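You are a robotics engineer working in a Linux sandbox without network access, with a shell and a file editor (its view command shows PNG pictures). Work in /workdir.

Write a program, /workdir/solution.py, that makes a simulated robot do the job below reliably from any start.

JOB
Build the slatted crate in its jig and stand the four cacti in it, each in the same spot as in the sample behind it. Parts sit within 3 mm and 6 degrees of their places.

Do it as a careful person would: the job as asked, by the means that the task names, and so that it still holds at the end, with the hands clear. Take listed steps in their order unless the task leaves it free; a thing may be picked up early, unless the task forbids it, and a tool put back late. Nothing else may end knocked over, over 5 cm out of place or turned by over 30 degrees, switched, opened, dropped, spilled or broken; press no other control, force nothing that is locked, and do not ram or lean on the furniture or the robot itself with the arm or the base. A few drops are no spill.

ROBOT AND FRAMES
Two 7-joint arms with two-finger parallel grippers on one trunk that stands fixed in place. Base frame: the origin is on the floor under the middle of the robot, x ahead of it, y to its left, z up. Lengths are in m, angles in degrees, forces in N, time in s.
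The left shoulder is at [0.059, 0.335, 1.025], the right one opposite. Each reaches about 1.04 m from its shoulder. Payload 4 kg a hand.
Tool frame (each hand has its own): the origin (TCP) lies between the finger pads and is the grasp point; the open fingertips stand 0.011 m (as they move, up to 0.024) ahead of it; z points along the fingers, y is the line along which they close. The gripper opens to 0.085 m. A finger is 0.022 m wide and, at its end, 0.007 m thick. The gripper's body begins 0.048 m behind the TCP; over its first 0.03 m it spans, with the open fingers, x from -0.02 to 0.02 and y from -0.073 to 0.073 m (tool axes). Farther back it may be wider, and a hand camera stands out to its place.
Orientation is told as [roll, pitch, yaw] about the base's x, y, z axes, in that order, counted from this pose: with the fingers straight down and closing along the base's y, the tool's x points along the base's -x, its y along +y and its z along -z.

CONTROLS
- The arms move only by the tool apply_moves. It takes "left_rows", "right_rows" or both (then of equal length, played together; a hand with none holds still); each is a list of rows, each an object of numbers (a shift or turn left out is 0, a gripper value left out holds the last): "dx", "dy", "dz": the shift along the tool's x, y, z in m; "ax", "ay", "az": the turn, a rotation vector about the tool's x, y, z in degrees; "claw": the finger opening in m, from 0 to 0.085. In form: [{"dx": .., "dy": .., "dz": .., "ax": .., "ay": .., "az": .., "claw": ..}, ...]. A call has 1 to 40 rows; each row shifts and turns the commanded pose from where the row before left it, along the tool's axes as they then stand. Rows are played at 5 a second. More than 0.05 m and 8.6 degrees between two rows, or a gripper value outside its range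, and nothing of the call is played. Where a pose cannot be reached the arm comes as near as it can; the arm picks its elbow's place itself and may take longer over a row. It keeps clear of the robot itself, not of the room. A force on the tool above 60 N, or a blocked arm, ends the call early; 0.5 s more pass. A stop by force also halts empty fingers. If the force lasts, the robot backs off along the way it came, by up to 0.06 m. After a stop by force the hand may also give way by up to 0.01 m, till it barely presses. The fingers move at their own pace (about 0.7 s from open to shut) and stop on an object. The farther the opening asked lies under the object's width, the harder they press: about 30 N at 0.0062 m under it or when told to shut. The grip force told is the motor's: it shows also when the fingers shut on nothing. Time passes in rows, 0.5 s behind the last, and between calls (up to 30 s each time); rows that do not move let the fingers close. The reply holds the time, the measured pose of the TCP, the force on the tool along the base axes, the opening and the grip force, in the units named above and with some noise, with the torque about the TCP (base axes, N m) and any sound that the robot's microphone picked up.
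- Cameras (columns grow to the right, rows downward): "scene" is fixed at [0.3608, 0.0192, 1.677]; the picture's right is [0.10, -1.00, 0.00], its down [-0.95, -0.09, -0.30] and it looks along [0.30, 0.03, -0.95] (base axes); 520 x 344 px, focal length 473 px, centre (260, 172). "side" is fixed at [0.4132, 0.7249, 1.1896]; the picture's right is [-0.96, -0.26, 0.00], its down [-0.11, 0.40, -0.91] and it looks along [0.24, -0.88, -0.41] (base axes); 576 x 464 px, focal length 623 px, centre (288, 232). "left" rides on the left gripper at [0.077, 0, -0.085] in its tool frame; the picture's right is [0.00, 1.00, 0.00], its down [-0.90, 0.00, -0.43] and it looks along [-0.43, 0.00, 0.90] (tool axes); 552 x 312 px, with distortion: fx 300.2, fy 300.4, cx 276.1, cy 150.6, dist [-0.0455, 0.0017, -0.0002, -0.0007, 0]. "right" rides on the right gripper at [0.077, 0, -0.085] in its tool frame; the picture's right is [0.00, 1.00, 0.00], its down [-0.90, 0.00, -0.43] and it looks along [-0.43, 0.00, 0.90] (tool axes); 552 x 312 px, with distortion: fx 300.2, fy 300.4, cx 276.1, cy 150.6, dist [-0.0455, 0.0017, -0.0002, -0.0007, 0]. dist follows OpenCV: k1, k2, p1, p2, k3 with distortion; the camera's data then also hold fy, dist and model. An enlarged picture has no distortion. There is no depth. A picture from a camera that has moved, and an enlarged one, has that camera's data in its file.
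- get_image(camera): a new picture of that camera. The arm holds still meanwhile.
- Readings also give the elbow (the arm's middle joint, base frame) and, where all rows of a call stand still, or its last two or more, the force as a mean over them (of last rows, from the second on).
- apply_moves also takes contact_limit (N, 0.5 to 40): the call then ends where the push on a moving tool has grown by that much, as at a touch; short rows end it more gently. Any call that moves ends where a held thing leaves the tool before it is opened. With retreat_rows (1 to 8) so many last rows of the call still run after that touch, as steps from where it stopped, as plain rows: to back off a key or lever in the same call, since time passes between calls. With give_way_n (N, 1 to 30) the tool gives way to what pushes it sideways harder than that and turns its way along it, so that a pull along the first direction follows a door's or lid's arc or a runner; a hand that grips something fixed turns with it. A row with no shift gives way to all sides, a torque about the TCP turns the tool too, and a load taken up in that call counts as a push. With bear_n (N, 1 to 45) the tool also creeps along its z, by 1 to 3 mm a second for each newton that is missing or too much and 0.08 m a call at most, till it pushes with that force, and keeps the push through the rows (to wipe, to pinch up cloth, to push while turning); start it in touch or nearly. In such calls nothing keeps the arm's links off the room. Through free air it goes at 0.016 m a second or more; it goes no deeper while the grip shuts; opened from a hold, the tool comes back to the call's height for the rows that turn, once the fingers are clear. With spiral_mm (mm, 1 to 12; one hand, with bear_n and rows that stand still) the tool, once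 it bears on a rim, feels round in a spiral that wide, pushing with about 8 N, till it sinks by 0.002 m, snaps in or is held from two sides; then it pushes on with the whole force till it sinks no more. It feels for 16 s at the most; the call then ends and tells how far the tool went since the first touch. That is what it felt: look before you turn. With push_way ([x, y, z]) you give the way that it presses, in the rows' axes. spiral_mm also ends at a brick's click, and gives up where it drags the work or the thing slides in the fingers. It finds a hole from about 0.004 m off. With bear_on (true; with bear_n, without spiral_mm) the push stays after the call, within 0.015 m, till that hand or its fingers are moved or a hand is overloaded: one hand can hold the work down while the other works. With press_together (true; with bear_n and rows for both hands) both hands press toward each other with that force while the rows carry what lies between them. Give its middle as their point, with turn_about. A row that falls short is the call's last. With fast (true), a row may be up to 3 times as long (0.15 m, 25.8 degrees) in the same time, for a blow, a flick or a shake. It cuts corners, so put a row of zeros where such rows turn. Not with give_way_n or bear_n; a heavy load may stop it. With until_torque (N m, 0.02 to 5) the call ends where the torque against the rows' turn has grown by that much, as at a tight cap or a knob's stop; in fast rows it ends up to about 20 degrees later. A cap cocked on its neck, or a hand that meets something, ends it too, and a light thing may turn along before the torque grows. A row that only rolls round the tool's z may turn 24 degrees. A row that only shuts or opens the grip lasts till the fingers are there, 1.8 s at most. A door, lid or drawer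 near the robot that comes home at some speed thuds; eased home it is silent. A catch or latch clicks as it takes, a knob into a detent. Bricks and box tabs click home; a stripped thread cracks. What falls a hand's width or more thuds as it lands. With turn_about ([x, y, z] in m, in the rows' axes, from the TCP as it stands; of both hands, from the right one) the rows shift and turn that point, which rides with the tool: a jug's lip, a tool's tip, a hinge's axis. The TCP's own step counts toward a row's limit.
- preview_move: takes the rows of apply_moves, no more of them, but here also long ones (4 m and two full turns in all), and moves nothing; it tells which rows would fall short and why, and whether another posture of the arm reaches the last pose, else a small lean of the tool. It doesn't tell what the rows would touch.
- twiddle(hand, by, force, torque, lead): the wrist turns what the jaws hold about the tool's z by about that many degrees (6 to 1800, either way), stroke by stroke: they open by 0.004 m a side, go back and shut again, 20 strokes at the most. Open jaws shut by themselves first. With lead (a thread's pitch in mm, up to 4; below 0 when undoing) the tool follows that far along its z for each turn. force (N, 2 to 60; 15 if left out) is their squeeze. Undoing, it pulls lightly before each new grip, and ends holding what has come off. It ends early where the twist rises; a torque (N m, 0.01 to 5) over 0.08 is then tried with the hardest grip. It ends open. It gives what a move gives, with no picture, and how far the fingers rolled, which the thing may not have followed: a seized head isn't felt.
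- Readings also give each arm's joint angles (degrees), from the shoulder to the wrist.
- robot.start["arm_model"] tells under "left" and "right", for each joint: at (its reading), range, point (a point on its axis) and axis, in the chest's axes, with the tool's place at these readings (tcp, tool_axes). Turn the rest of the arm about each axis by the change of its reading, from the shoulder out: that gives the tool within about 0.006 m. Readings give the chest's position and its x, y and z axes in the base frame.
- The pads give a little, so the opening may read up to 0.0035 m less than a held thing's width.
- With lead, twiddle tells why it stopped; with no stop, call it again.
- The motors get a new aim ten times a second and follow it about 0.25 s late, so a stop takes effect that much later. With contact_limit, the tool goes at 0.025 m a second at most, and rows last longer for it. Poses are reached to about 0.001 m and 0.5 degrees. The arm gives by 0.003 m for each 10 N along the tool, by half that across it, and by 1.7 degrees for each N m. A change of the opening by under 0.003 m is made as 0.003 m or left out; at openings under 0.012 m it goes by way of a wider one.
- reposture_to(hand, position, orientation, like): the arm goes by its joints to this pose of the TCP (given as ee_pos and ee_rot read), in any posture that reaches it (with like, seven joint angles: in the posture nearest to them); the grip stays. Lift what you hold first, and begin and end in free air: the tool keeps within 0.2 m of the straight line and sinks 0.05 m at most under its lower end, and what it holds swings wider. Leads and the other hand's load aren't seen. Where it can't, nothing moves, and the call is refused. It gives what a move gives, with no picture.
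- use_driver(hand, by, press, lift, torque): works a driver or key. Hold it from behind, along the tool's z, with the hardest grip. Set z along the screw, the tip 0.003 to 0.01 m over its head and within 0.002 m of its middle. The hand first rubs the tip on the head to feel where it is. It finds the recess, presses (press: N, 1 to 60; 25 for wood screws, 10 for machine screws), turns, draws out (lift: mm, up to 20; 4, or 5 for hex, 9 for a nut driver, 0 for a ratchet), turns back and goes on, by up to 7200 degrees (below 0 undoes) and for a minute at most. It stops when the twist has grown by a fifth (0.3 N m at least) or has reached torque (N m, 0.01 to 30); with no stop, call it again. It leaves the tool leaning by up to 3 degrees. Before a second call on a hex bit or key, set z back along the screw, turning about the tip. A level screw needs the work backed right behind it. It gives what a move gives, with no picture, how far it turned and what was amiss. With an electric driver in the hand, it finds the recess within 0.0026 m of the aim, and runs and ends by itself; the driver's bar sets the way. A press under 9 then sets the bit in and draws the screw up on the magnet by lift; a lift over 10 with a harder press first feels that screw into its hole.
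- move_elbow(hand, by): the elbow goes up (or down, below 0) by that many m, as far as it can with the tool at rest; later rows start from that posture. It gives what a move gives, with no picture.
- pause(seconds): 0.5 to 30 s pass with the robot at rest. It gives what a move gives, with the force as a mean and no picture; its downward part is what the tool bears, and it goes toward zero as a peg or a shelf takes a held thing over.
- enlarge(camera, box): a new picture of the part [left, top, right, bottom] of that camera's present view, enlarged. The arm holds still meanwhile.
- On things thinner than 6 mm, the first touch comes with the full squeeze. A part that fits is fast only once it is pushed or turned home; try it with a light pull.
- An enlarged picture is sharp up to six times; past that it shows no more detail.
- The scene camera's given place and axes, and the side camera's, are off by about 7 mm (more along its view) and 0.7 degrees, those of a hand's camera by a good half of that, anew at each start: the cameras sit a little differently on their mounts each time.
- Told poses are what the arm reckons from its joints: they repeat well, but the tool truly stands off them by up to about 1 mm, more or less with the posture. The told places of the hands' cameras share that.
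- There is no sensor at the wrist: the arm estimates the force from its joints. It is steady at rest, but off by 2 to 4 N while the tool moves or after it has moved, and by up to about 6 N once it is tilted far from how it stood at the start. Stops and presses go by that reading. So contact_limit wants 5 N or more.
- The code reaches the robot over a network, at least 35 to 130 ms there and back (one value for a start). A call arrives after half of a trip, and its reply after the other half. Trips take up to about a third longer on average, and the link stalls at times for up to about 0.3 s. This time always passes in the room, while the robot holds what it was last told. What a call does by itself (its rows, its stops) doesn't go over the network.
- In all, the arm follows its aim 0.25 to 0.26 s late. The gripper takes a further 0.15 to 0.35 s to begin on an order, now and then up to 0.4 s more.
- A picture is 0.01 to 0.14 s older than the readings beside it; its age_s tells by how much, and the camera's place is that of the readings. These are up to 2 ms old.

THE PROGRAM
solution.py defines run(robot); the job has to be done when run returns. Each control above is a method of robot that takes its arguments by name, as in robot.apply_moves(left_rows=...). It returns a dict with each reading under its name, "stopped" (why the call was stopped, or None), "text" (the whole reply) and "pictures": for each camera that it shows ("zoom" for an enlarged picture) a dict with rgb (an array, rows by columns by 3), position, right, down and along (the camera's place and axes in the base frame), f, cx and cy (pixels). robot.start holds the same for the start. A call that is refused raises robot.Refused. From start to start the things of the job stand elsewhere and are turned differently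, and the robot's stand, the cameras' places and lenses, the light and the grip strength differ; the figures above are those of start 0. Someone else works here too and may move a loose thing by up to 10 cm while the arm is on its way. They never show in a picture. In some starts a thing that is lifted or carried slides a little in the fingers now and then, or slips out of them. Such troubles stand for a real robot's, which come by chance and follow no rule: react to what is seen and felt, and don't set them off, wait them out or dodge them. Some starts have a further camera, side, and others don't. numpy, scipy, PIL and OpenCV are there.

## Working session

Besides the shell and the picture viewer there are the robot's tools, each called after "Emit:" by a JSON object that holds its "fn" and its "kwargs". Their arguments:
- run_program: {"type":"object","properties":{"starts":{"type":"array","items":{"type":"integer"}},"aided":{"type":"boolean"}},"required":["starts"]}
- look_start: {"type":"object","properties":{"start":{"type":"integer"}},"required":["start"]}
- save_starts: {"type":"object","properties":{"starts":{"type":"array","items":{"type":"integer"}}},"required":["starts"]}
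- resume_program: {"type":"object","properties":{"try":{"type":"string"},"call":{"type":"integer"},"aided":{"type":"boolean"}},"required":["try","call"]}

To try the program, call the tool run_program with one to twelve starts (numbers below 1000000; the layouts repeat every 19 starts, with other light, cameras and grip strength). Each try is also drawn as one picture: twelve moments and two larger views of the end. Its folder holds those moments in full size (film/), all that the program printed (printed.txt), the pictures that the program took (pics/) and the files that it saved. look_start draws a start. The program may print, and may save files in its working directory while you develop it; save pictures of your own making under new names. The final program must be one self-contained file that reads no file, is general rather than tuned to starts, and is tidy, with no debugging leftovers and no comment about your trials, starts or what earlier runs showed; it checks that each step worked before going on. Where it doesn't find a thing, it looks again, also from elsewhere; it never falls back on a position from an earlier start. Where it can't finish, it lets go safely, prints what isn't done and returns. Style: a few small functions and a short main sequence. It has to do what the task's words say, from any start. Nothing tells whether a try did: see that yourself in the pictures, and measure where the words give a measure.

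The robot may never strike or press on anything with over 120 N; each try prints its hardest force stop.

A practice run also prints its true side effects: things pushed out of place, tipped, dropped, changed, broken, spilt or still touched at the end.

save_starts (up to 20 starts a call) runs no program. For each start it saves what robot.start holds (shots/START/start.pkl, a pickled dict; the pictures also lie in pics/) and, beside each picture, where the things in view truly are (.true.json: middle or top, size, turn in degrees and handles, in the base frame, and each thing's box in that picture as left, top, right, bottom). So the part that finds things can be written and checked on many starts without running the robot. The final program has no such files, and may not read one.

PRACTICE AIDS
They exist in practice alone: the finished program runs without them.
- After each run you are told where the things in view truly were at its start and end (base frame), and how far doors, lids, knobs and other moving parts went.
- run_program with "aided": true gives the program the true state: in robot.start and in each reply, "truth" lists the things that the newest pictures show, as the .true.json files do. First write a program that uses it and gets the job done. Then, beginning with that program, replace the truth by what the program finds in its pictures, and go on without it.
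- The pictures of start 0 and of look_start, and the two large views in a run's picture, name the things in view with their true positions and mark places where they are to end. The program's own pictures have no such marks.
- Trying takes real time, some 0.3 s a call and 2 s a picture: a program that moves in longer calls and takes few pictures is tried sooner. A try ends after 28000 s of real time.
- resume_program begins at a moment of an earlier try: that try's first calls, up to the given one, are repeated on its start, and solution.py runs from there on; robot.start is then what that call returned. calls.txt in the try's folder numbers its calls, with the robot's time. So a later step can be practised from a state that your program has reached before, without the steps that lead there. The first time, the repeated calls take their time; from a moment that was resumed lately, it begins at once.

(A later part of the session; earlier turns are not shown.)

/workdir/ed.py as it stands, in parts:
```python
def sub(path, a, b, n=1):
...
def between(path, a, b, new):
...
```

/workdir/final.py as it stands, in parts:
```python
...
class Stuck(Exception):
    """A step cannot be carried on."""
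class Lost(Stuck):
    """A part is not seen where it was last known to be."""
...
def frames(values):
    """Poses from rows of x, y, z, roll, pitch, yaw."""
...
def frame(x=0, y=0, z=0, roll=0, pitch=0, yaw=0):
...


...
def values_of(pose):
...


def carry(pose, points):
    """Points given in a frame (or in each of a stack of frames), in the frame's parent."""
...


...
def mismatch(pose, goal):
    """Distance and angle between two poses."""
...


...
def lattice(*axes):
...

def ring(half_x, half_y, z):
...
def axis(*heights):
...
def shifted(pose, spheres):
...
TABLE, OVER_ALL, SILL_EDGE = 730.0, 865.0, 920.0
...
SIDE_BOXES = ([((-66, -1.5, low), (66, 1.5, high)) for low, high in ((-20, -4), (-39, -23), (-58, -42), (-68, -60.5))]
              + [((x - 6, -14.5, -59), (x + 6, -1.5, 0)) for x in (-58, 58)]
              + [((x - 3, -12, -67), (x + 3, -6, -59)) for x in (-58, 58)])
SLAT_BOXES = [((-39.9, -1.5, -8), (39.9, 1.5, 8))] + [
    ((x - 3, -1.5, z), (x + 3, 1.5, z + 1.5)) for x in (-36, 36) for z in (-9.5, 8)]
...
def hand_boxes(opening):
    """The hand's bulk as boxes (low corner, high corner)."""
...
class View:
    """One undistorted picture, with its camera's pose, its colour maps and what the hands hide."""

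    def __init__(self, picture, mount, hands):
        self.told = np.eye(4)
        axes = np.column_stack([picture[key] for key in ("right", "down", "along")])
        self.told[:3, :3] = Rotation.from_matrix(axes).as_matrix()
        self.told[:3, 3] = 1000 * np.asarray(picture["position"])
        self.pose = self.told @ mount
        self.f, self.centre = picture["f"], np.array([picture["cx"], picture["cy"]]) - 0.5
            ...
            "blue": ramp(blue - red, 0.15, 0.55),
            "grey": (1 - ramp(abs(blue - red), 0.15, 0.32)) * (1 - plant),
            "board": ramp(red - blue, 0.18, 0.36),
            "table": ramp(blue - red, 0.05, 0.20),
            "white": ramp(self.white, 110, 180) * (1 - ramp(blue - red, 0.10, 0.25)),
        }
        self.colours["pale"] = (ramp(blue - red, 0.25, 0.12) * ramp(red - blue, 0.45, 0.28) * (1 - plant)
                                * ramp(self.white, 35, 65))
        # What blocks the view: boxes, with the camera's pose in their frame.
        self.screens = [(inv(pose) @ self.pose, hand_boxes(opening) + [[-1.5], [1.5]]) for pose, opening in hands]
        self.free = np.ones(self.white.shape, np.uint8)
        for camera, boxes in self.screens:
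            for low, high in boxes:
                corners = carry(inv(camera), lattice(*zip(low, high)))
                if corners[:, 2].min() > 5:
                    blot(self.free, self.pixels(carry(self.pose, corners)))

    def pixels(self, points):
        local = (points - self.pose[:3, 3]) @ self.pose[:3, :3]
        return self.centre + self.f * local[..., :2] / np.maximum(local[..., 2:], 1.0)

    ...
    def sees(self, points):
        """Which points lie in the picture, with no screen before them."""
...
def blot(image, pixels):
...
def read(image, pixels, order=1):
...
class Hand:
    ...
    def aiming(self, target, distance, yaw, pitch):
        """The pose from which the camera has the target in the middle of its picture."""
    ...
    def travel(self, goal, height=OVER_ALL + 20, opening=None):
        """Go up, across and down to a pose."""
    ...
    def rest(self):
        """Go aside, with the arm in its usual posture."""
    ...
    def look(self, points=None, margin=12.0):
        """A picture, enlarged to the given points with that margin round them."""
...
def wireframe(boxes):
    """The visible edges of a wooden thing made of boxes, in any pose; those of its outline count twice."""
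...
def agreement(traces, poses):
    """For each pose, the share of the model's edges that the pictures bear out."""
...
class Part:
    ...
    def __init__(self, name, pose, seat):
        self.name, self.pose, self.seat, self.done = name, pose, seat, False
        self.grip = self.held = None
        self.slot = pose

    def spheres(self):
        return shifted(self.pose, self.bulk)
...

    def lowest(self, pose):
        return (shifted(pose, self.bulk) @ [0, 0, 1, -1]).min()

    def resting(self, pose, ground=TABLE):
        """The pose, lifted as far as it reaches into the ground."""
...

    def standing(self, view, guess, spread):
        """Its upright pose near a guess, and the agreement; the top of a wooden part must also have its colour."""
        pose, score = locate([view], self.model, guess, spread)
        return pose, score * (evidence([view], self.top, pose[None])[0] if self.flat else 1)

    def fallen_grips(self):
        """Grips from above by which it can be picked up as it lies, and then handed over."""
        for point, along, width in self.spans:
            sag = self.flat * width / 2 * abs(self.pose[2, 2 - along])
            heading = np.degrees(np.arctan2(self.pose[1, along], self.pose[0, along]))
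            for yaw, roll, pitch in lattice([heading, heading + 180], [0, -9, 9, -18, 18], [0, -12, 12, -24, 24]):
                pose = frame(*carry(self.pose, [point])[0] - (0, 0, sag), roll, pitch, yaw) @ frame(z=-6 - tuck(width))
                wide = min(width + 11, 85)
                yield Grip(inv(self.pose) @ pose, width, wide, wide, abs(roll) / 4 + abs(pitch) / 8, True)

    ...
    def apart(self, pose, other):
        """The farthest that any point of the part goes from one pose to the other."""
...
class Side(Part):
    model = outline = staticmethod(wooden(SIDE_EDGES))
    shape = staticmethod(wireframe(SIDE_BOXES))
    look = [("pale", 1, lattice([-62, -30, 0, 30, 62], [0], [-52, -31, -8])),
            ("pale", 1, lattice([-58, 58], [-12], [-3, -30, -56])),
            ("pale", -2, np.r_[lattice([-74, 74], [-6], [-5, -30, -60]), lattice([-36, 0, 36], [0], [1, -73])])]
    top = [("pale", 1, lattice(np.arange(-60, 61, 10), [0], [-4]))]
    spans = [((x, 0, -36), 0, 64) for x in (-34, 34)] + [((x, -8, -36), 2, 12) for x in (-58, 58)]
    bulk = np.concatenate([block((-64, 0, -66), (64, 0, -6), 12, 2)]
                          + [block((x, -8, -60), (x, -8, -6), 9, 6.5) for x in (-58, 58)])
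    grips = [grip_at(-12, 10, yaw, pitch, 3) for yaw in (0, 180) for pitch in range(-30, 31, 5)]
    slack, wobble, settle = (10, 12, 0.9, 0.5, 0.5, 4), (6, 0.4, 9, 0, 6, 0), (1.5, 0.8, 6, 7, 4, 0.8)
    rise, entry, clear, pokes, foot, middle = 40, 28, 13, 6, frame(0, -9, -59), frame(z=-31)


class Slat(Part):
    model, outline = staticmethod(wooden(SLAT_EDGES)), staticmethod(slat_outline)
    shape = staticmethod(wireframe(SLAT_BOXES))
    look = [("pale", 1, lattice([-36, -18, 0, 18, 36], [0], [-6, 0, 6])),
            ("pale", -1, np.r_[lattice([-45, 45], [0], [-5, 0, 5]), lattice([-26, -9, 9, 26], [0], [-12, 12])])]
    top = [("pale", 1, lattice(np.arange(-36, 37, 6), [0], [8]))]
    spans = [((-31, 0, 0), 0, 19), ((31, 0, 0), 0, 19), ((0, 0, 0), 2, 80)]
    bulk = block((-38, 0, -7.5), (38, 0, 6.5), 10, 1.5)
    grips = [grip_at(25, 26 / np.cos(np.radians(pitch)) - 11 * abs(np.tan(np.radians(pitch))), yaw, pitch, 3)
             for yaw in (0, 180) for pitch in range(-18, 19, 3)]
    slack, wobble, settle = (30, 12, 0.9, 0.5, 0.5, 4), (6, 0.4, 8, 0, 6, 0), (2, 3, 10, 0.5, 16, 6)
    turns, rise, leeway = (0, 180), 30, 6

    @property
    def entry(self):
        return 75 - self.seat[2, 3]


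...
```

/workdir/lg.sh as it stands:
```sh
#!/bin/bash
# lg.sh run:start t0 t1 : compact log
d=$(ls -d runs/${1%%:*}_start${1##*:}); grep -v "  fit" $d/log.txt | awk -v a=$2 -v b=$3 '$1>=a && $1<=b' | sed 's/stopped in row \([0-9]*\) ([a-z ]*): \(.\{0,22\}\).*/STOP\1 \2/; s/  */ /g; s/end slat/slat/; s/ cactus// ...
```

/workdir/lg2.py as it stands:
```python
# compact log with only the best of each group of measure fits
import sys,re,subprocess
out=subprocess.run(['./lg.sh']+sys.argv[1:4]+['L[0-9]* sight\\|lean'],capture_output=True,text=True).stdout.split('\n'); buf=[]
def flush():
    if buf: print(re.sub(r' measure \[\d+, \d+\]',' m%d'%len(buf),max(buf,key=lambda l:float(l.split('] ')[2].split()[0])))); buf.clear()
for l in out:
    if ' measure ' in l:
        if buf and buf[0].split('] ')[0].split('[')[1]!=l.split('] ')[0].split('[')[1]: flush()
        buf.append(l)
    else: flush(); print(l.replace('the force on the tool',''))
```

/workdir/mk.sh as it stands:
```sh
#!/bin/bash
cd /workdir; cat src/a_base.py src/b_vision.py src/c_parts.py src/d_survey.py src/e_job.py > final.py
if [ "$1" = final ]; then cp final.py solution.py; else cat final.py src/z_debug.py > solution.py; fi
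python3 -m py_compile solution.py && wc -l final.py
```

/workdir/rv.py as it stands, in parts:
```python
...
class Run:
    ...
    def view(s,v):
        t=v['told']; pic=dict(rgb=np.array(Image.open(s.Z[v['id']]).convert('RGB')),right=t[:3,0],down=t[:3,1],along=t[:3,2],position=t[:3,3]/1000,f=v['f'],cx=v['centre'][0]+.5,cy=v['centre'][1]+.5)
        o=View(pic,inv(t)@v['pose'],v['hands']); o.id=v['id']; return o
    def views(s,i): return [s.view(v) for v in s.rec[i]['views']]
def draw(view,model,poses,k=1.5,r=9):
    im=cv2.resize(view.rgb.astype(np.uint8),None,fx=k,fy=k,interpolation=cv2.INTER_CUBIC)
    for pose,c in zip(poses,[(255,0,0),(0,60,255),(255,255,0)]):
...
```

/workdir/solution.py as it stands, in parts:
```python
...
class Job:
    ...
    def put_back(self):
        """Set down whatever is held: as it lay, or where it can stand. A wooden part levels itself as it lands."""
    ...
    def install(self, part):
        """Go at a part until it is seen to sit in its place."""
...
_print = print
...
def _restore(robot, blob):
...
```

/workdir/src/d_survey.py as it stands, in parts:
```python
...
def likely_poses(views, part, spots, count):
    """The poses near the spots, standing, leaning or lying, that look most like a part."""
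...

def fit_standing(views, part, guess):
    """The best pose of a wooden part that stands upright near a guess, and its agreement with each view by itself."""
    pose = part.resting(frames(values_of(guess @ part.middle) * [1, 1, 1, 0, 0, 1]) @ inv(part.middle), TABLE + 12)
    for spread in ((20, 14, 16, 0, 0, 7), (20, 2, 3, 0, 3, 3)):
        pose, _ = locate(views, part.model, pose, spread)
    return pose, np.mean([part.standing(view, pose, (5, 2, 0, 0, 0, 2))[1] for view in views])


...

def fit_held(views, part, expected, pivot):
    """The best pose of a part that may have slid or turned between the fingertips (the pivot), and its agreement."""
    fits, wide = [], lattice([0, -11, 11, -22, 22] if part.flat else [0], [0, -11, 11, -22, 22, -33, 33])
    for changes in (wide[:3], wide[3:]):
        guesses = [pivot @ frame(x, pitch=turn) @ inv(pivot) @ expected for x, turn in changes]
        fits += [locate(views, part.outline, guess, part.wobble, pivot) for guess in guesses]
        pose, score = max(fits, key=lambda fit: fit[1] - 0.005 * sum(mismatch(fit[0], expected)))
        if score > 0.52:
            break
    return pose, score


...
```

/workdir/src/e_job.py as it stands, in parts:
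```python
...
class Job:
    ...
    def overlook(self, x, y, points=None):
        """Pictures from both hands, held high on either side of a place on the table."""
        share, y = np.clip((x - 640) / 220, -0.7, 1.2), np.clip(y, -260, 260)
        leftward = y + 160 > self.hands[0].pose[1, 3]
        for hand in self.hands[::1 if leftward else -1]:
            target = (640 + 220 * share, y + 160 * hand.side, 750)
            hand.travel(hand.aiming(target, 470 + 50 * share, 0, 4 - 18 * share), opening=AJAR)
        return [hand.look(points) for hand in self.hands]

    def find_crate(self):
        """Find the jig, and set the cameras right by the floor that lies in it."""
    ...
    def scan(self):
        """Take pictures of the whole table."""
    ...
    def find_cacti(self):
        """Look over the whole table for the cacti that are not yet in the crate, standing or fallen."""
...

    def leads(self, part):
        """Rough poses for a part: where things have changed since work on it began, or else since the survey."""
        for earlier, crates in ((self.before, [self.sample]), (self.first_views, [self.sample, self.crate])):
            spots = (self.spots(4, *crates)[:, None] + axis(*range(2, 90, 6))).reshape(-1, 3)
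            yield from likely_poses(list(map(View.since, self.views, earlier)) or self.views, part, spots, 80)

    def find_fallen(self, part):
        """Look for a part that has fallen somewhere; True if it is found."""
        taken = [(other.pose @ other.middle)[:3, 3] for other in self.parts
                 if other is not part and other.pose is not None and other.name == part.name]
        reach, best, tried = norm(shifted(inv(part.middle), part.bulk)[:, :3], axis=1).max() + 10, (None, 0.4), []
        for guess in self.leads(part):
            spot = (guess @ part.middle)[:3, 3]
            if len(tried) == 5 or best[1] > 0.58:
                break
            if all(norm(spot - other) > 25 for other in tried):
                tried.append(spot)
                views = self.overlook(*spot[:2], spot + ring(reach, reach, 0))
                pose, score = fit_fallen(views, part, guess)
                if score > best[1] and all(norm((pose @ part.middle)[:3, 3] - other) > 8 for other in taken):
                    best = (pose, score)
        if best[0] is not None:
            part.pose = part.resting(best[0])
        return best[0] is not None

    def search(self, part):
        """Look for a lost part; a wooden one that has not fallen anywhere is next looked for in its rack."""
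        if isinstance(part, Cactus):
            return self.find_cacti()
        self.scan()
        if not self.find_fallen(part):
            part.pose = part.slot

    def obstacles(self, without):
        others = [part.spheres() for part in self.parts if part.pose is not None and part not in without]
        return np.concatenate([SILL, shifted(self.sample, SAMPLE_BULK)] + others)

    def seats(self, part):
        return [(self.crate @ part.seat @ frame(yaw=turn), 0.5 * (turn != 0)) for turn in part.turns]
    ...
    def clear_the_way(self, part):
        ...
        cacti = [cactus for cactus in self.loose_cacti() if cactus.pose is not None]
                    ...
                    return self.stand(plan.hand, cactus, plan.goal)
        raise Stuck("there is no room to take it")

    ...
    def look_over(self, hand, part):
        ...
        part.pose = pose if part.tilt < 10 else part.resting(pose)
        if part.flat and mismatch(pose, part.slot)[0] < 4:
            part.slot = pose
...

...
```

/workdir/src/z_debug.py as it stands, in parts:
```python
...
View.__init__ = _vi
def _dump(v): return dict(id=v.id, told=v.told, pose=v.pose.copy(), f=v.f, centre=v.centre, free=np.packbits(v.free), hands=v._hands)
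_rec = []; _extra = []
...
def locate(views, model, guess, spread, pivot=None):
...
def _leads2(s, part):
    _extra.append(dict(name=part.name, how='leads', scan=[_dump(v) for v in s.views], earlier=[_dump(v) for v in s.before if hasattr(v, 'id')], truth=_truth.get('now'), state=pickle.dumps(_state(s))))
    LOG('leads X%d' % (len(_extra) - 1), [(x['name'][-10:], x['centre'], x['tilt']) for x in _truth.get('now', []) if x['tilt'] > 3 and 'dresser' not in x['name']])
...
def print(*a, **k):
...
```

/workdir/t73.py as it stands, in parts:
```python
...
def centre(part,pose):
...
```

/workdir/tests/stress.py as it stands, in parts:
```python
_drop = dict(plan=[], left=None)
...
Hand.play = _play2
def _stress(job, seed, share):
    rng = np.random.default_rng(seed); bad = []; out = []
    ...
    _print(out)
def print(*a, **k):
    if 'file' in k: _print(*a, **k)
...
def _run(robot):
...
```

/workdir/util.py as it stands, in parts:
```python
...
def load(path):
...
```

View /workdir/v/a.png

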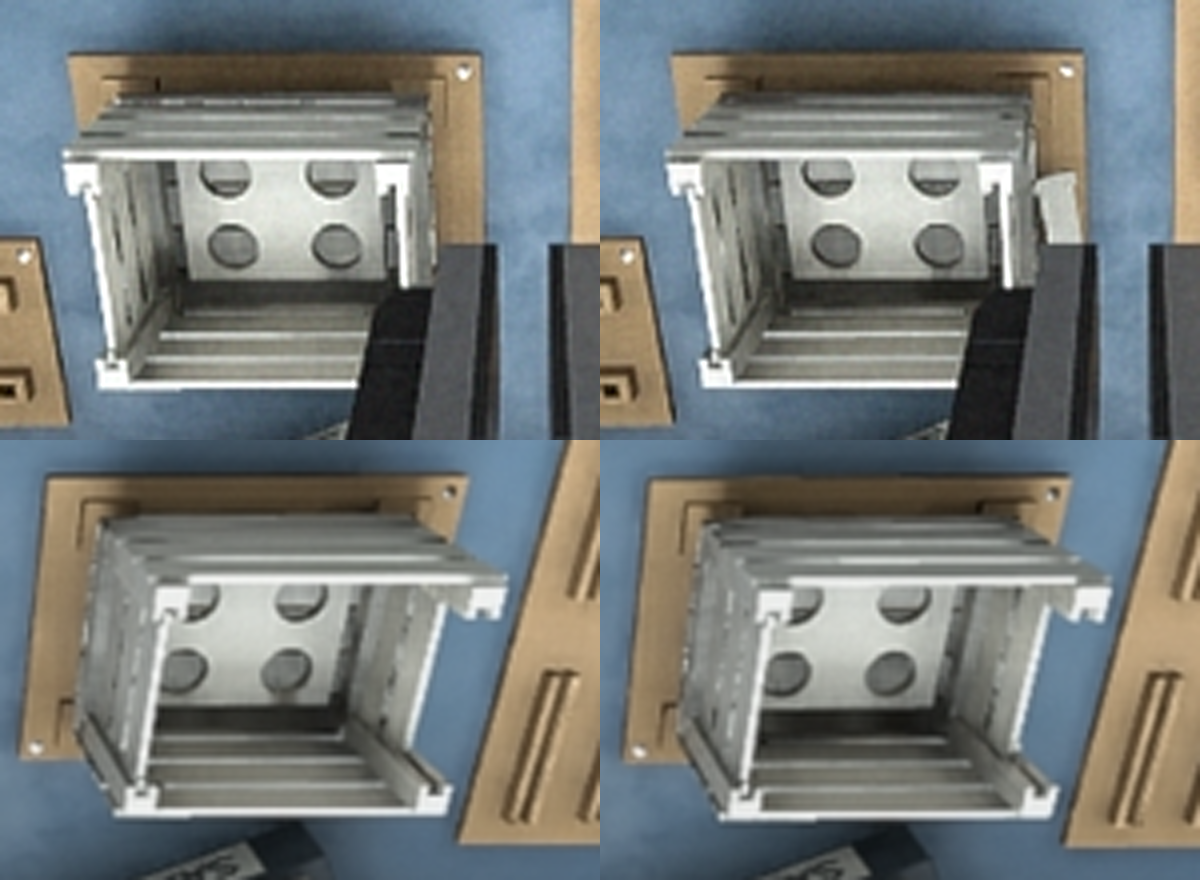

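```bash
cd /workdir && cat dv.py; cat t77.py | head -40; python3 lg2.py 041:40 1440 1600 | cut -c1-220 | grep -v "plan.*None\|state" | head -40
```

```text
import pickle,sys,time,os
for f in ('a_base','b_vision','c_parts','d_survey','e_job'):
    if os.path.exists(f'/workdir/src/{f}.py'): exec(open(f'/workdir/src/{f}.py').read())
from mont import mont
np.set_printoptions(precision=2,suppress=True,linewidth=150)
def mk(d,mount=np.eye(4)):
    T=d['told']
    v=View(dict(right=T[:3,0],down=T[:3,1],along=T[:3,2],position=T[:3,3]/1000,f=d['f'],cx=d['centre'][0]+.5,cy=d['centre'][1]+.5,rgb=d['rgb']),mount,[])
    v.free=d['free']
    if 'pose' in d: v.pose=d['pose'].copy()
    return v
def over(v,model,pose,k=1,col=(255,0,0),im=None):
    if im is None: im=cv2.resize(v.rgb.astype('u1'),None,fx=k,fy=k,interpolation=cv2.INTER_CUBIC)
    for _,_,pts,out in traced([v],model,pose):
        for u,w in (v.pixels(carry(pose,pts))+.5)*k-.5:
            cv2.circle(im,(int(round(u*8)),int(round(w*8))),6,col,-1,cv2.LINE_AA,3)
    return im
def six(p): return np.r_[p[:3,3],angles(p)]
from t73 import *
for tag,name,r,vs,bs,t in cases(sys.argv[1:]):
    if tag.startswith('024:16') or 'cactus' in name: continue
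    from t76b import low
    part=make(name); c=1000*np.array(t['centre']); t0=time.time()
    lo=[low(r,v).since(low(r,b)) for v,b in zip(vs,bs)] if bs else [low(r,v) for v in vs]
    spots=c*[1,1,0]+lattice(np.arange(-20,21,4),np.arange(-20,21,4),np.arange(732,800,6))
    g=likely_poses(lo,part,spots,80)[0]; views=[r.view(v) for v in vs]
    q,u=fit_fallen(views,part,g); part.pose=q
    print('%-10s %-5s true %3.0f  %s %3.0f %.2f'%(tag,name[:5],t['tilt'],np.round(centre(part,q)-c),part.tilt,u),'%.0fs'%(time.time()-t0),flush=True)
 1454 plan cluster 2.0 left [0 8. 207.] [0 8. 179.4] 19 [660.6 -13.3 738.9] 2.6s
 1470 L178 look_ov [918] cluster d [0 -0.3 0.1 0.1 -0.2 -1. ] 0.95 [528. 20. 729.9 0.1 -0.2 -151. ] true [528. 20. 770.] top 809 yaw -153.0 tilt 0
 1474 #920 l 8 [527. 19.9 796.5] F [0.7, 0.1, -0.9] w 30.3 g 0.1 
 1476 #921 l [527.5 19.6 796.7] F [-0.2, -0.7, -0.4] w 18.4 g 33.4 
 1480 MOVED big potted cluster [528. 21. 780.] [589. 46. 745.] tilt 87
 1482 #925 l [527. 19.4 830. ] F [0.0, 0.0, -1.2] w 0.0 g 26.3 
 1482 DROPPED at [530. 20.7 806.2 0.3 7.9 -153.8]
 1482 PRINT cluster: it slipped out of the fingers
 1482 plan cluster 2.0 left [0.1 7.8 206. ] [0 8. 179.4] 19 [660.6 -13.3 738.9] 2.6s
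 1487 L179 look_ov [928] cluster d [-3.3 1.4 0 0 0 -1.6] 0.01 [531.5 20.4 729.9 0.1 -0.2 -152.6] true [589. 46. 745.] top 761 yaw -133.0 tilt 87
 1487 PRINT cluster: it is not where it was seen
 1575 leads X10 [('d slat', [0.704, 0.088, 0.74], 110), ('ter', [0.589, 0.046, 0.745], 87)]
 1587 fallen fallen X11 cluster [606.3 45.8 748.5] mid [602.4 49.1 749.3] tilt 95 true [589. 46. 745.] tilt 87 0.47
 1587 rescue None
 1587 PRINT cluster: there is no room to take it
 1587 rescue None
 1587 PRINT cluster: there is no room to take it
 1587 rescue None
 1587 PRINT cluster: there is no room to take it
 1587 rescue None
 1587 PRINT cluster: there is no room to take it
 1587 rescue None
 1587 PRINT cluster: there is no room to take it
 1587 rescue None
 1587 PRINT cluster: there is no room to take it
 1587 rescue None
 1587 PRINT cluster: there is no room to take it
 1587 rescue None
 1587 PRINT cluster: there is no room to take it
 1587 rescue None
 1587 PRINT cluster: there is no room to take it
 1587 rescue None
 1587 PRINT cluster: there is no room to take it
```

```bash
cd /workdir && python3 lg2.py 041:41 820 890 | cut -c1-220 | grep -v "plan.*None\|state" | head -30;  python3 lg2.py 041:41 330 480 | cut -c1-220 | grep -v "plan.*None\|state" | head -50
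```

```text
 824 L81 look_ov [517] slat d [-0.9 -0.2 0.5 0 0.1 0.1] 0.99 [626.2 245. 745. 0 0.1 0.4] true [626. 245. 744.] top 754 yaw -90.0 tilt 0
 827 #519 l 8 [626. 244.8 769.1] F [1.5, 0.0, 1.2] w 13.9 g 0.1 
 828 #520 l [626. 244.7 769.3] F [1.5, -0.3, 1.6] w 2.7 g 30.4 
 840 #527 l [677.2 2. 860.2] F [2.0, 1.0, 2.0] w 0.0 g 28.7 
 840 DROPPED at [679.8 2. 836.3 0.1 6.1 180. ]
 840 PRINT slat: it slipped out of the fingers
 840 plan slat 0.1 left [0 5.9 180.4] [0 6. 180.1] 3 [677.8 1.3 776.4] 0.1s
 848 L82 look_ov [532] slat d [1.4 -4.5 0.1 0 0 0 ] 0.74 [627.6 240.4 745.1 0 0.1 0.3] true [626. 281. 744.] top 754 yaw -90.0 tilt 0
 848 PRINT slat: it is not where it was seen
 874 leads X4 []
 884 fallen fallen X5 slat [628.1 89.5 762.8] mid [638.6 63.5 767.3] tilt 0 true [677. 118. 757.] tilt 0 0.74
 884 PRINT slat: there is no room to take it
 884 PRINT slat: there is no room to take it
 884 PRINT slat: there is no room to take it
 884 PRINT slat: there is no room to take it
 884 PRINT slat: there is no room to take it
 884 PRINT slat: there is no room to take it
 884 PRINT slat: there is no room to take it
 884 PRINT slat: there is no room to take it
 884 PRINT slat: there is no room to take it
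 884 PRINT slat: there is no room to take it

 330 #234 r 8 [781.1 -143. 803.1] F [-1.5, -4.3, 1.9] w 13.9 g 0.1 
 331 #235 r [781.2 -142.9 803.3] F [-1.4, -4.3, 2.2] w 3.2 g 30.5 
 341 #241 r [728.1 53. 933.8] F [-2.3, -2.7, 1.9] w 0.0 g 28.6 
 341 DROPPED at [728.5 65. 913. 1.1 30.1 -89.9]
 341 PRINT side: it slipped out of the fingers
 341 plan side 5.8 right [0 30.1 -90.1] [0 30. -89.9] 3 [728.3 59.4 806.9] 0.0s
 347 L16 look_ov [246] side d [3.7 3.1 0 0 0 0.3] 0.09 [784.2 -140.1 802.8 0 0.1 -89.8] true [757. 42. 761.] top 782 yaw -93.0 tilt 76
 347 PRINT side: it is not where it was seen
 371 leads X0 [('crate side', [0.757, 0.042, 0.761], 76)]
 381 fallen fallen X1 side [746.8 30.3 772.8] mid [759.6 41.1 757.3] tilt 77 true [757. 42. 761.] tilt 76 0.77
 381 plan side 14.1 left [76.5 7.1 79.3] [0 -5. 270.1] 3 [728.3 59.4 806.9] 0.3s
 381 rescue right w 64 [751.8 12.9 744.4 0 -24. 84.2] meet [652.8 -81. 922.3 -38.6 8.4 177.9] [617.9 -70.7 927.9 28.8 28. 151.9] 0.7s
 419 L17 look_ov [284] side d [1.3 3.9 0 0 0 2. ] 0.57 [791.1 44. 765.7 77.2 8.2 86.2] true [757. 42. 761.] top 782 yaw -93.0 tilt 76
 419 L18 look_ov [284] side d [1.4 3.6 -4.7 -0.4 -0.3 0 ] 0.64 [792.4 47.6 761.1 76.8 8.6 86.2] true [757. 42. 761.] top 782 yaw -93.0 tilt 76
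 419 plan side 14.1 left [76.2 7.4 81.3] [0 -5. 270.1] 3 [728.3 59.4 806.9] 0.3s
 419 rescue right w 64 [755.4 20.2 745. 0 -24. 86.2] meet [652.7 -81.1 922.2 -38.5 8.2 177.7] [617.9 -70.7 927.9 28.5 28.2 151.4] 0.8s
 423 L19 look_ov [287] side d [-1.1 -4.2 0 0 0 -0.3] 0.57 [791.3 43.3 766.4 76.8 8.6 85.9] true [757. 42. 761.] top 782 yaw -93.0 tilt 76
 423 L20 look_ov [287] side d [0.8 2.2 -3.9 -1. -0.2 0.2] 0.66 [792.1 45.8 762.6 76.6 9.6 86. ] true [757. 42. 761.] top 782 yaw -93.0 tilt 76
 423 plan side 14.2 left [75.8 8.4 81.1] [0 -5. 270.1] 3 [728.3 59.4 806.9] 0.3s
 423 rescue right w 64 [755.1 18.3 746.5 0 -24. 86. ] meet [652.4 -81.5 922.3 -38.4 8. 177.4] [617.9 -70.7 927.9 27.9 28.6 150.4] 1.0s
 426 L21 look_ov [290] side d [-0.7 2.5 0 0 0 -0.2] 0.53 [791.4 48.1 767.6 76.6 9.6 85.8] true [757. 42. 761.] top 782 yaw -93.0 tilt 76
 426 L22 look_ov [290] side d [1.2 0.5 -6.6 2.5 0.4 0.9] 0.63 [792.6 48.7 760.8 77.2 7.1 86.8] true [757. 42. 761.] top 782 yaw -93.0 tilt 76
 426 plan side 14.0 left [76.6 6. 81.9] [0 -5. 270.1] 3 [728.3 59.4 806.9] 0.3s
 426 rescue right w 64 [755.9 21. 742.7 0 -24. 86.8] meet [653.2 -80.5 922. -38.5 8.5 178.1] [617.9 -70.7 927.9 29.3 27.5 153. ] 0.6s
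 430 L23 look_ov [293] side d [-0.7 -2.9 0 0 0 -0.4] 0.59 [791.9 45.6 764.7 77.2 7.1 86.4] true [757. 42. 761.] top 782 yaw -93.0 tilt 76
 430 L24 look_ov [293] side d [0.8 3.9 -4.3 0.9 0 0.4] 0.62 [792.7 49.7 760.3 77.2 6.3 86.9] true [757. 42. 761.] top 782 yaw -93.0 tilt 76
 430 PRINT side: it cannot be made out clearly
 458 leads X2 [('crate side', [0.757, 0.042, 0.761], 76)]
 468 fallen fallen X3 side [750.9 36.2 761.1] mid [757.5 43.6 760.1] tilt 80 true [757. 42. 761.] tilt 76 0.76
 468 plan side 3.6 right [-80.4 3.3 -120.9] [0 30. -89.9] 3 [728.3 59.4 806.9] 0.3s
 468 rescue left w 12 [753.8 101.9 759.1 0 -12. -1. ] meet [660.7 -42.4 907.1 -16.1 -43.9 -57.7] [617.9 -70.7 927.9 -45.7 8.1 178.1] 1.0s
```

```bash
cd /workdir && python3 - <<'E'
import json,glob
for s in range(19):
    T={}
    for f in glob.glob(f'shots/{s}/pics/*.true.json'):
        d=json.load(open(f)); d=d if isinstance(d,list) else d.get('things',d)
        for x in d: T[(x['name'],round(x['centre'][0],2),round(x['centre'][1],2))]=x
    y0=[x for x in T.values() if 'crate floor' in x['name']][0]['centre'][1]
    print(s,y0,[(x['name'].split()[-1][:3],round(1000*x['centre'][0]),round(1000*(x['centre'][1]-y0))) for x in T.values() if 'potted' in x['name'] or 'cactus' in x['name']], [ (x['name'],x['centre'],x.get('size')) for x in T.values() if 'table' in x['name']][:1])
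E
```

```text
0 0.01 [('cac', 558, -94), ('cac', 678, -175), ('cac', 880, -162), ('cac', 685, -236)] []
1 -0.09 [('cac', 543, -54), ('cac', 539, -3), ('cac', 892, -230), ('cac', 525, 68)] []
2 0.01 [('cac', 522, -82), ('cac', 744, 115), ('cac', 869, -130), ('cac', 623, -237)] []Traceback (most recent call last):
  File "<stdin>", line 7, in <module>
IndexError: list index out of range
```

```bash
cd /workdir && python3 - <<'E'
import json,glob
Y={0:10,1:-90,2:10,3:60,4:-40,5:60,6:-40,7:-40,8:10,9:-40,10:10,11:-40,12:10,13:60,14:10,15:10,16:60,17:10,18:10}
from collections import defaultdict
A=defaultdict(dict)
for s in list(range(19))+list(range(100,160)):
    for f in glob.glob(f'shots/{s}/pics/*.true.json'):
        d=json.load(open(f)); d=d if isinstance(d,list) else d.get('things',d)
        for x in d:
            if 'potted' in x['name'] or 'cactus' in x['name']: A[s%19][x['name']]=(round(1000*x['centre'][0]),round(1000*x['centre'][1]-Y[s%19]))
for s in range(19): print(s,Y[s],list(A[s].values()))
E
```

```text
0 10 [(558, -94), (678, -175), (880, -162), (685, -236)]
1 -90 [(543, -54), (539, -3), (892, -230), (525, 68)]
2 10 [(522, -82), (744, 115), (869, -130), (623, -237)]
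3 60 [(529, -207), (644, -109), (528, -28), (521, 102)]
4 -40 [(640, -211), (559, -221), (588, -129), (914, -122)]
5 60 [(599, -96), (542, -282), (536, -222), (611, 114)]
6 -40 [(761, -47), (625, -210), (507, -181), (567, 23)]
7 -40 [(529, -52), (653, -135), (519, 9), (566, 71)]
8 10 [(635, -141), (617, 117), (533, -1), (572, -202)]
9 -40 [(584, -265), (571, -146), (814, -235), (547, 57)]
10 10 [(575, -76), (818, -248), (655, -161), (549, 28)]
11 -40 [(578, -274), (860, -218), (596, -144), (584, -211)]
12 10 [(528, 68), (812, -250), (684, -227), (552, -112)]
13 60 [(578, -116), (629, -265), (818, -184), (758, -306)]
14 10 [(683, -209), (687, -118), (765, -83), (555, 85)]
15 10 [(928, -169), (513, 66), (623, -150), (749, -300)]
16 60 [(577, 51), (597, -66), (582, -270), (624, -183)]
17 10 [(522, 100), (553, 37), (526, -261), (752, 114)]
18 10 [(592, -12), (536, 56), (564, -243), (679, -169)]
```

```bash
cd /workdir && cp -r src src_042pre && cat ed.py && python3 - <<'E'
from ed import *
between('a','        # What blocks the view: boxes','    def pixels(self','''        self.screens, self.free = [], np.ones(self.white.shape, np.uint8)
        for pose, opening in hands:
            self.hide(pose, hand_boxes(opening))

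    def hide(self, pose, boxes):
        """Count as hidden what lies behind some boxes, given in that frame."""
        boxes = np.add(boxes, [[-1.5], [1.5]])
        self.screens.append((inv(pose) @ self.pose, boxes))
        for low, high in boxes:
            corners = carry(pose, lattice(*zip(low, high)))
            if carry(inv(self.pose), corners)[:, 2].min() > 5:
                blot(self.free, self.pixels(corners))

''')
sub('a','its colour maps and what the hands hide."""','its colour maps and what is hidden in it."""')
sub('c','''    shape = staticmethod(wireframe(SIDE_BOXES))''','''    boxes, shape = SIDE_BOXES, staticmethod(wireframe(SIDE_BOXES))''')
sub('c','''    shape = staticmethod(wireframe(SLAT_BOXES))''','''    boxes, shape = SLAT_BOXES, staticmethod(wireframe(SLAT_BOXES))''')
sub('c','''        self.slot = pose

''','''        self.slot, self.misses = pose, []

''')
sub('c','''    def lowest(self, pose):''','''    def centre(self, pose):
        return (pose @ self.middle)[:3, 3]

    def lowest(self, pose):''')
E
grep -n "@ part.middle)\[:3, 3\]\|@ other.middle)\[:3, 3\]" src/*.py
```

```text
def sub(path, a, b, n=1):
    path='/workdir/src/'+[f for f in __import__('os').listdir('/workdir/src') if f.startswith(path)][0]
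    s=open(path).read(); assert s.count(a)>=1, (path,a); open(path,'w').write(s.replace(a,b) if n==0 else s.replace(a,b,n))
def between(path, a, b, new):
    path='/workdir/src/'+[f for f in __import__('os').listdir('/workdir/src') if f.startswith(path)][0]
    s=open(path).read(); i=s.index(a); j=s.index(b,i) if b else len(s); open(path,'w').write(s[:i]+new+s[j:])
src/d_survey.py:113:    spot, best, tried = (guess @ part.middle)[:3, 3], (guess, 0.0), []
src/e_job.py:213:        taken = [(other.pose @ other.middle)[:3, 3] for other in self.parts
src/e_job.py:217:            spot = (guess @ part.middle)[:3, 3]
src/e_job.py:224:                if score > best[1] and all(norm((pose @ part.middle)[:3, 3] - other) > 8 for other in taken):
src/e_job.py:330:            pivot = frame(*(part.pose @ part.middle)[:3, 3])
src/z_debug.py:82:    x = min(c, key=lambda x: norm(1000 * np.array(x['centre']) - (p @ part.middle)[:3, 3]))
src/z_debug.py:83:    return 'mid %s tilt %.0f true %s tilt %s' % ((p @ part.middle)[:3, 3], np.degrees(np.arccos(np.clip(p[2, 2], -1, 1))), 1000 * np.array(x['centre']), x['tilt'])
src/z_debug.py:87:        p, s = f(views, part, guess); LOG('fallen', name[4:], 'X%d' % len(_extra), part.name, (guess @ part.middle)[:3, 3], _near(part, p), '%.2f' % s)
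src/z_debug.py:88:        _extra.append(dict(name=part.name, how=name, guess=guess, spot=(guess @ part.middle)[:3, 3], pose=p, views=[_dump(v) for v in views], truth=_truth.get('now'))); return p, s
```

```bash
cd /workdir && python3 - <<'E'
from ed import *
between('c','    def standing(self','    def fallen_grips','''    def standing(self, view, guess, spread):
        """Its upright pose near a guess, and the agreement; the top of a wooden part must also have its colour."""
        pose, score = locate([view], self.model, guess, spread)
        if self.flat:
            top = carry(pose, self.top)
            shades = read(view.colours["pale"], view.pixels(top))[view.sees(top)]
            score *= shades.sum() / (len(shades) + 0.2)
        return pose, score

''')
sub('c','''top = [("pale", 1, lattice(np.arange(-60, 61, 10), [0], [-4]))]''','''top = lattice(np.arange(-60, 61, 10), [0], [-4])''')
sub('c','''top = [("pale", 1, lattice(np.arange(-36, 37, 6), [0], [8]))]''','''top = lattice(np.arange(-36, 37, 6), [0], [8])''')
between('d','def fit_standing','def fit_held','''def vouched(views, part, pose, scores):
    """The mean of the views' scores for a pose, each counted by how much of the part it can see."""
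    shares = [view.sees(carry(pose, part.bulk[:, :3])).mean() for view in views]
    return np.dot(shares, scores) / max(sum(shares), 1)


def fit_standing(views, part, guess):
    """The best pose of a wooden part that stands upright near a guess, and its agreement."""
    pose = part.resting(frames(values_of(guess @ part.middle) * [1, 1, 1, 0, 0, 1]) @ inv(part.middle), TABLE + 12)
    for spread in ((20, 14, 16, 0, 0, 7), (20, 2, 3, 0, 3, 3)):
        pose, _ = locate(views, part.model, pose, spread)
    return pose, vouched(views, part, pose, [part.standing(view, pose, (3, 2, 0, 0, 0, 2))[1] for view in views])


def fit_fallen(views, part, guess):
    """The best pose of a part that stands, leans or lies near a guess, and its agreement."""
    spot, best, tried = part.centre(guess), (guess, 0.0), []
    spots = spot + lattice(*[np.arange(-24, 25, 3)] * 2, np.arange(-15, 13, 3))
    for pose in [guess] + likely_poses(views, part, spots, 40):
        if len(tried) < 8 and all(part.apart(pose, other) > 8 for other in tried):
            tried.append(pose)
            pose, joint = locate(views, part.shape, pose, (3, 3, 3, 7, 4, 4 if part.flat else 25), pose @ part.middle)
            single = [locate([view], part.shape, pose, (3, 3, 0, 0, 0, 2), frame(*spot))[1] for view in views]
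            best = max(best, (pose, (2 * vouched(views, part, pose, single) + joint) / 3), key=lambda fit: fit[1])
    fits = [fit_standing(views, part, pose) for pose in (guess, guess @ frame(yaw=180), best[0]) if part.flat]
    return max((fit for fit in fits if fit[1] > 0.58), key=lambda fit: fit[1], default=best)


''')
sub('e','''        return [hand.look(points) for hand in self.hands]

''','''        return [self.picture(hand, points) for hand in self.hands]

    def picture(self, hand, points):
        """A picture in which the walls built so far count as screens."""
        view = hand.look(points)
        for part in self.parts:
            if part.flat and part.done:
                view.hide(part.pose, part.boxes)
        return view

    def close_up(self, spot, reach):
        """Pictures of a spot from either side and from above."""
        points, hand = spot + ring(reach, reach, 0), self.hands[int(spot[1] < 0)]
        views = self.overlook(*spot[:2], points)
        hand.other.rest()
        hand.travel(hand.aiming(spot, 340, 180, 30))
        return views + [self.picture(hand, points)]

''')
between('e','    def leads(self','    def obstacles','''    def leads(self, part):
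        """Rough poses for a part, where things have changed: since the survey, and at the crate of late."""
        spots = self.spots(4, self.sample)
        aside = np.abs(carry(inv(self.crate), spots))
        outside, near = (aside[:, :2] > [58, 72]).any(axis=1) & (aside[:, 1] < 345), aside.max(axis=1) < 100
        for earlier, chosen in ((self.first_views, outside), (self.before, near)):
            places = (spots[chosen, None] + axis(*range(2, 90, 6))).reshape(-1, 3)
            poses = likely_poses(list(map(View.since, self.views, earlier)) or self.views, part, places, 80)
            for _ in range(3):
                yield from poses[:1]
                poses = [pose for pose in poses if norm(part.centre(pose) - part.centre(poses[0])) > 25]

    def find_fallen(self, part):
        """Look for a part that has fallen, trusting a place less for each miss there; True if it is found."""
        doubts = [(part.centre(pose), 0.08) for pose in part.misses]
        doubts += [(other.centre(other.pose), 1) for other in self.parts
                   if other is not part and other.pose is not None and other.name == part.name]
        reach, best = norm(shifted(inv(part.middle), part.bulk)[:, :3], axis=1).max() + 10, (None, 0.35)
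        for guess in self.leads(part):
            pose, score = fit_fallen(self.close_up(part.centre(guess), reach), part, guess)
            score -= sum(doubt for spot, doubt in doubts if norm(part.centre(pose) - spot) < 8)
            best = max(best, (pose, score), key=lambda fit: fit[1])
            if score > 0.55:
                break
        if best[0] is not None:
            part.pose = part.resting(best[0])
        return best[0] is not None

    def search(self, part):
        """Look for a lost part; a wooden one that has not fallen anywhere is next looked for in its rack."""
        part.misses += [part.pose] * (part.pose is not None)
        if isinstance(part, Cactus):
            return self.find_cacti()
        self.scan()
        if not self.find_fallen(part):
            part.pose = part.slot

''')
sub('e','''raise Stuck("there is no room to take it")''','''raise Lost(part, "there is no room to take it")''')
between('e','''            pivot = frame(*(part.pose @ part.middle)[:3, 3])''','''        if part.flat and mismatch(pose, part.slot)''','''            pivot = frame(*part.centre(part.pose))
            pose, _ = locate([view], part.shape, part.pose, (10, 10, 0, 0, 0, 6), pivot)
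            pose, score = locate([view], part.shape, pose, (2, 2, 2, 2, 2, 1), pivot)
            pose = part.resting(pose)
        if score < 0.4:
            raise Lost(part, "it is not where it was seen")
        (shift, turn), part.pose = mismatch(pose @ part.middle, part.pose @ part.middle), pose
''')
sub('z',"hands=v._hands)","hands=v._hands, screens=v.screens)")
sub('z',"earlier=[_dump(v) for v in s.before if hasattr(v, 'id')],","earlier=[_dump(v) for v in s.before if hasattr(v, 'id')], first=[_dump(v) for v in s.first_views if hasattr(v, 'id')],")
s=open('rv.py').read()
s=s.replace("o.id=v['id']; return o\n    def views","o.id=v['id']\n        if 'screens' in v: o.screens=list(v['screens']); o.free=np.unpackbits(v['free'])[:o.free.size].reshape(o.free.shape)\n        return o\n    def views")
open('rv.py','w').write(s)
E
sed -n '/def look_over/,/def pinch/p' src/e_job.py; ./mk.sh
```

```text
    def look_over(self, hand, part):
        """Correct a part's pose from the hand above it; gives how far off it was."""
        view = hand.look(part.spheres()[:, :3], 20)
        if part.tilt < 10:
            pose, score = part.standing(view, part.pose, part.slack)
        else:
            pivot = frame(*part.centre(part.pose))
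            pose, _ = locate([view], part.shape, part.pose, (10, 10, 0, 0, 0, 6), pivot)
            pose, score = locate([view], part.shape, pose, (2, 2, 2, 2, 2, 1), pivot)
            pose = part.resting(pose)
        if score < 0.4:
            raise Lost(part, "it is not where it was seen")
        (shift, turn), part.pose = mismatch(pose @ part.middle, part.pose @ part.middle), pose
        if part.flat and mismatch(pose, part.slot)[0] < 4:
            part.slot = pose
        return max(shift, turn / 3)

    def pinch(self, hand, part, grip, rise):
1565 final.py
```

```bash
cd /workdir && cat tests/drops2.py | tail -22; grep -n "state" runs/041*_start40/log.txt | awk '{print $1,$2,$3,$4,$5,$6}' | uniq | tail -22 | tr '\n' ';'; grep -n "state" runs/041*_start41/log.txt | awk '{print $2,$3,$4,$5,$6}' | uniq | tr '\n' ';'; ls runs | tail -4; cat runs/041*_start4?/printed.txt
```

```text
def _pair(job):
    return job.overlook(*job.crate[:2, 3], carry(job.crate, lattice([-100, 100], [-110, 110], [0, 30])))
def _run(robot):
    job = _restore(robot, _STATE); rng = np.random.default_rng(SEED)
    before = _pair(job)
    for part in [p for p in job.parts if not p.done][FIRST:LAST]:
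        try:
            plan = job.fetch(part, job.seats(part))
            if plan is None: continue
            goal = frame(*rng.uniform(-1, 1, 2) * (12, 12), 0, 0, 0, 0) @ plan.goal
            if isinstance(part, Slat): goal = frame(y=-np.sign(part.seat[1, 3]) * rng.uniform(0, 90)) @ goal
            goal = goal @ frame(yaw=rng.uniform(-15, 15))
            goal = raised(goal, OVER_ALL - part.lowest(goal))
            job.ferry(plan.hand, part, goal); plan.hand.grip(plan.grip.width + 8)
        except Stuck as e: print(part.name, e); continue
        part.pose = None
        after = _pair(job); t = _truth['now']
        _extra.append(dict(name=part.name, crate=job.crate, before=[_dump(v) for v in before], views=[_dump(v) for v in after], truth=t, state=pickle.dumps(_state(job))))
        before = after
SEED, FIRST, LAST = 1, 0, 5
320: 1237 state 788 end slat;325: 1237 state 788 end slat;330: 1237 state 788 end slat;335: 1237 state 788 end slat;340: 1237 state 788 end slat;345: 1237 state 788 end slat;350: 1237 state 788 end slat;355: 1256 state 798 barrel cactus;365: 1295 state 813 barrel cactus;381: 1366 state 852 column cactus;410: 1454 state 911 cluster cactus;419: 1482 state 925 cluster cactus;426: 1587 state 1014 cluster cactus;431: 1587 state 1014 cluster cactus;436: 1587 state 1014 cluster cactus;441: 1587 state 1014 cluster cactus;446: 1587 state 1014 cluster cactus;451: 1587 state 1014 cluster cactus;456: 1587 state 1014 cluster cactus;461: 1587 state 1014 cluster cactus;466: 1587 state 1014 cluster cactus;471: 1587 state 1014 cluster cactus;230 state 172 side ;252 state 186 side ;312 state 224 side ;341 state 241 side ;381 state 276 side ;468 state 323 side ;603 state 385 end slat;627 state 399 end slat;726 state 461 end slat;810 state 510 end slat;840 state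 527 end slat;884 state 562 end slat;903 state 572 end slat;947 state 597 end slat;1027 state 646 end slat;1053 state 661 end slat;1125 state 707 barrel cactus;1204 state 748 column cactus;1232 state 762 column cactus;1306 state 801 cluster cactus;1378 state 843 saguaro cactus;1424 state 868 saguaro cactus;039_start37
040_start33
041_start40
041_start41
['side n6@220 ok', 'side n40@296 ok', 'end n43@445 ok', 'end n37@564 ok', 'end n24@734 ok', 'end n42@891 ok', 'end n27@1098 FAIL', 'barrel n20@1236 ok', 'column n6@1350 ok', 'cluster n10@1438 FAIL']
['side n9@219 ok', 'side n32@292 ok', 'end n9@589 ok', 'end n35@787 FAIL', 'end n37@883 ok', 'end n18@1004 ok', 'column n14@1188 ok', 'saguaro n42@1361 ok']
```

```bash
cd /workdir && python3 - <<'E'
s=open('tests/stress.py').read()
s=s[:s.index('def _stress')]+'''def _run(robot):
    job = _restore(robot, _STATE); out = []
    for part, n in zip([p for p in job.parts if not p.done], NS):
        if n is False: continue
        _drop.update(plan=[n] if n else [], part=part); t = _t[0]
        try: job.install(part)
        except Stuck as e: pass
        out.append('%s n%d@%d %s' % (part.name.split()[0], n, t, 'ok' if part.done else 'FAIL'))
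    job.put_back()
    for h in job.hands: h.rest()
    _print(out)
'''+s[s.index('def print'):s.index('def _run')]
open('tests/redo.py','w').write(s)
E
./mkt.sh tests/redo.py 041:40 1014 && echo "NS=[0,0]" >> solution.py
```

```text
ok
```

Emit:
{"fn": "resume_program", "kwargs": {"try": "041_start40", "call": 1014, "aided": true}}

```text
start 40: the program ran to its end; ended at 3277 s after 992 calls; force stops 0; side effects: none; picture: runs/042_start40/film.png
truly, at the start (base frame, m): slatted crate side middle [0.726, -0.185, 0.769], turned -90.0 degrees; slatted crate side middle [0.774, -0.185, 0.769], turned -90.0 degrees; eared end slat middle [0.626, 0.231, 0.744], turned -90.0 degrees; eared end slat middle [0.626, 0.195, 0.744], turned -90.0 degrees; eared end slat middle [0.626, 0.159, 0.744], turned -90.0 degrees; eared end slat middle [0.74, 0.231, 0.744], turned -90.0 degrees; eared end slat middle [0.74, 0.195, 0.744], turned -90.0 degrees; eared end slat middle [0.74, 0.159, 0.744], turned -90.0 degrees; big potted barrel cactus middle [0.522, -0.072, 0.76], turned -165.0 degrees; big potted cluster cactus middle [0.744, 0.125, 0.77], turned -147.0 degrees; big potted saguaro cactus middle [0.869, -0.12, 0.777], turned -65.0 degrees; big potted column cactus middle [0.623, -0.227, 0.772], turned 62.0 degrees; dresser cornice middle [0.537, 0.4, 0.739], turned -90.0 degrees; dresser shelf middle [0.601, 0.385, 0.748], turned -90.0 degrees; dresser shelf middle [0.659, 0.385, 0.748], turned -90.0 degrees; plate rack middle [0.74, 0.385, 0.787], turned -90.0 degrees
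truly, at the end (base frame, m): slatted crate side middle [0.635, 0.01, 0.773], turned 90.0 degrees; slatted crate side middle [0.724, 0.009, 0.773], turned -90.0 degrees; eared end slat middle [0.681, -0.049, 0.796], turned -90.0 degrees; eared end slat middle [0.681, -0.049, 0.777], turned -90.0 degrees; eared end slat middle [0.68, -0.049, 0.758], turned -90.0 degrees; eared end slat middle [0.704, 0.088, 0.74], turned 96.0 degrees; eared end slat middle [0.681, 0.067, 0.777], turned -90.0 degrees; eared end slat middle [0.68, 0.068, 0.758], turned -90.0 degrees; big potted barrel cactus middle [0.661, 0.033, 0.769], turned 173.0 degrees; big potted cluster cactus middle [0.662, -0.013, 0.779], turned 177.0 degrees; big potted saguaro cactus middle [0.869, -0.12, 0.777], turned -65.0 degrees; big potted column cactus middle [0.695, -0.013, 0.781], turned 36.0 degrees; dresser cornice middle [0.537, 0.4, 0.739], turned -90.0 degrees; dresser shelf middle [0.601, 0.385, 0.748], turned -90.0 degrees; dresser shelf middle [0.659, 0.385, 0.748], turned -90.0 degrees; plate rack middle [0.74, 0.385, 0.787], turned -90.0 degrees
['end n0@1587 FAIL', 'cluster n0@3009 ok']
```

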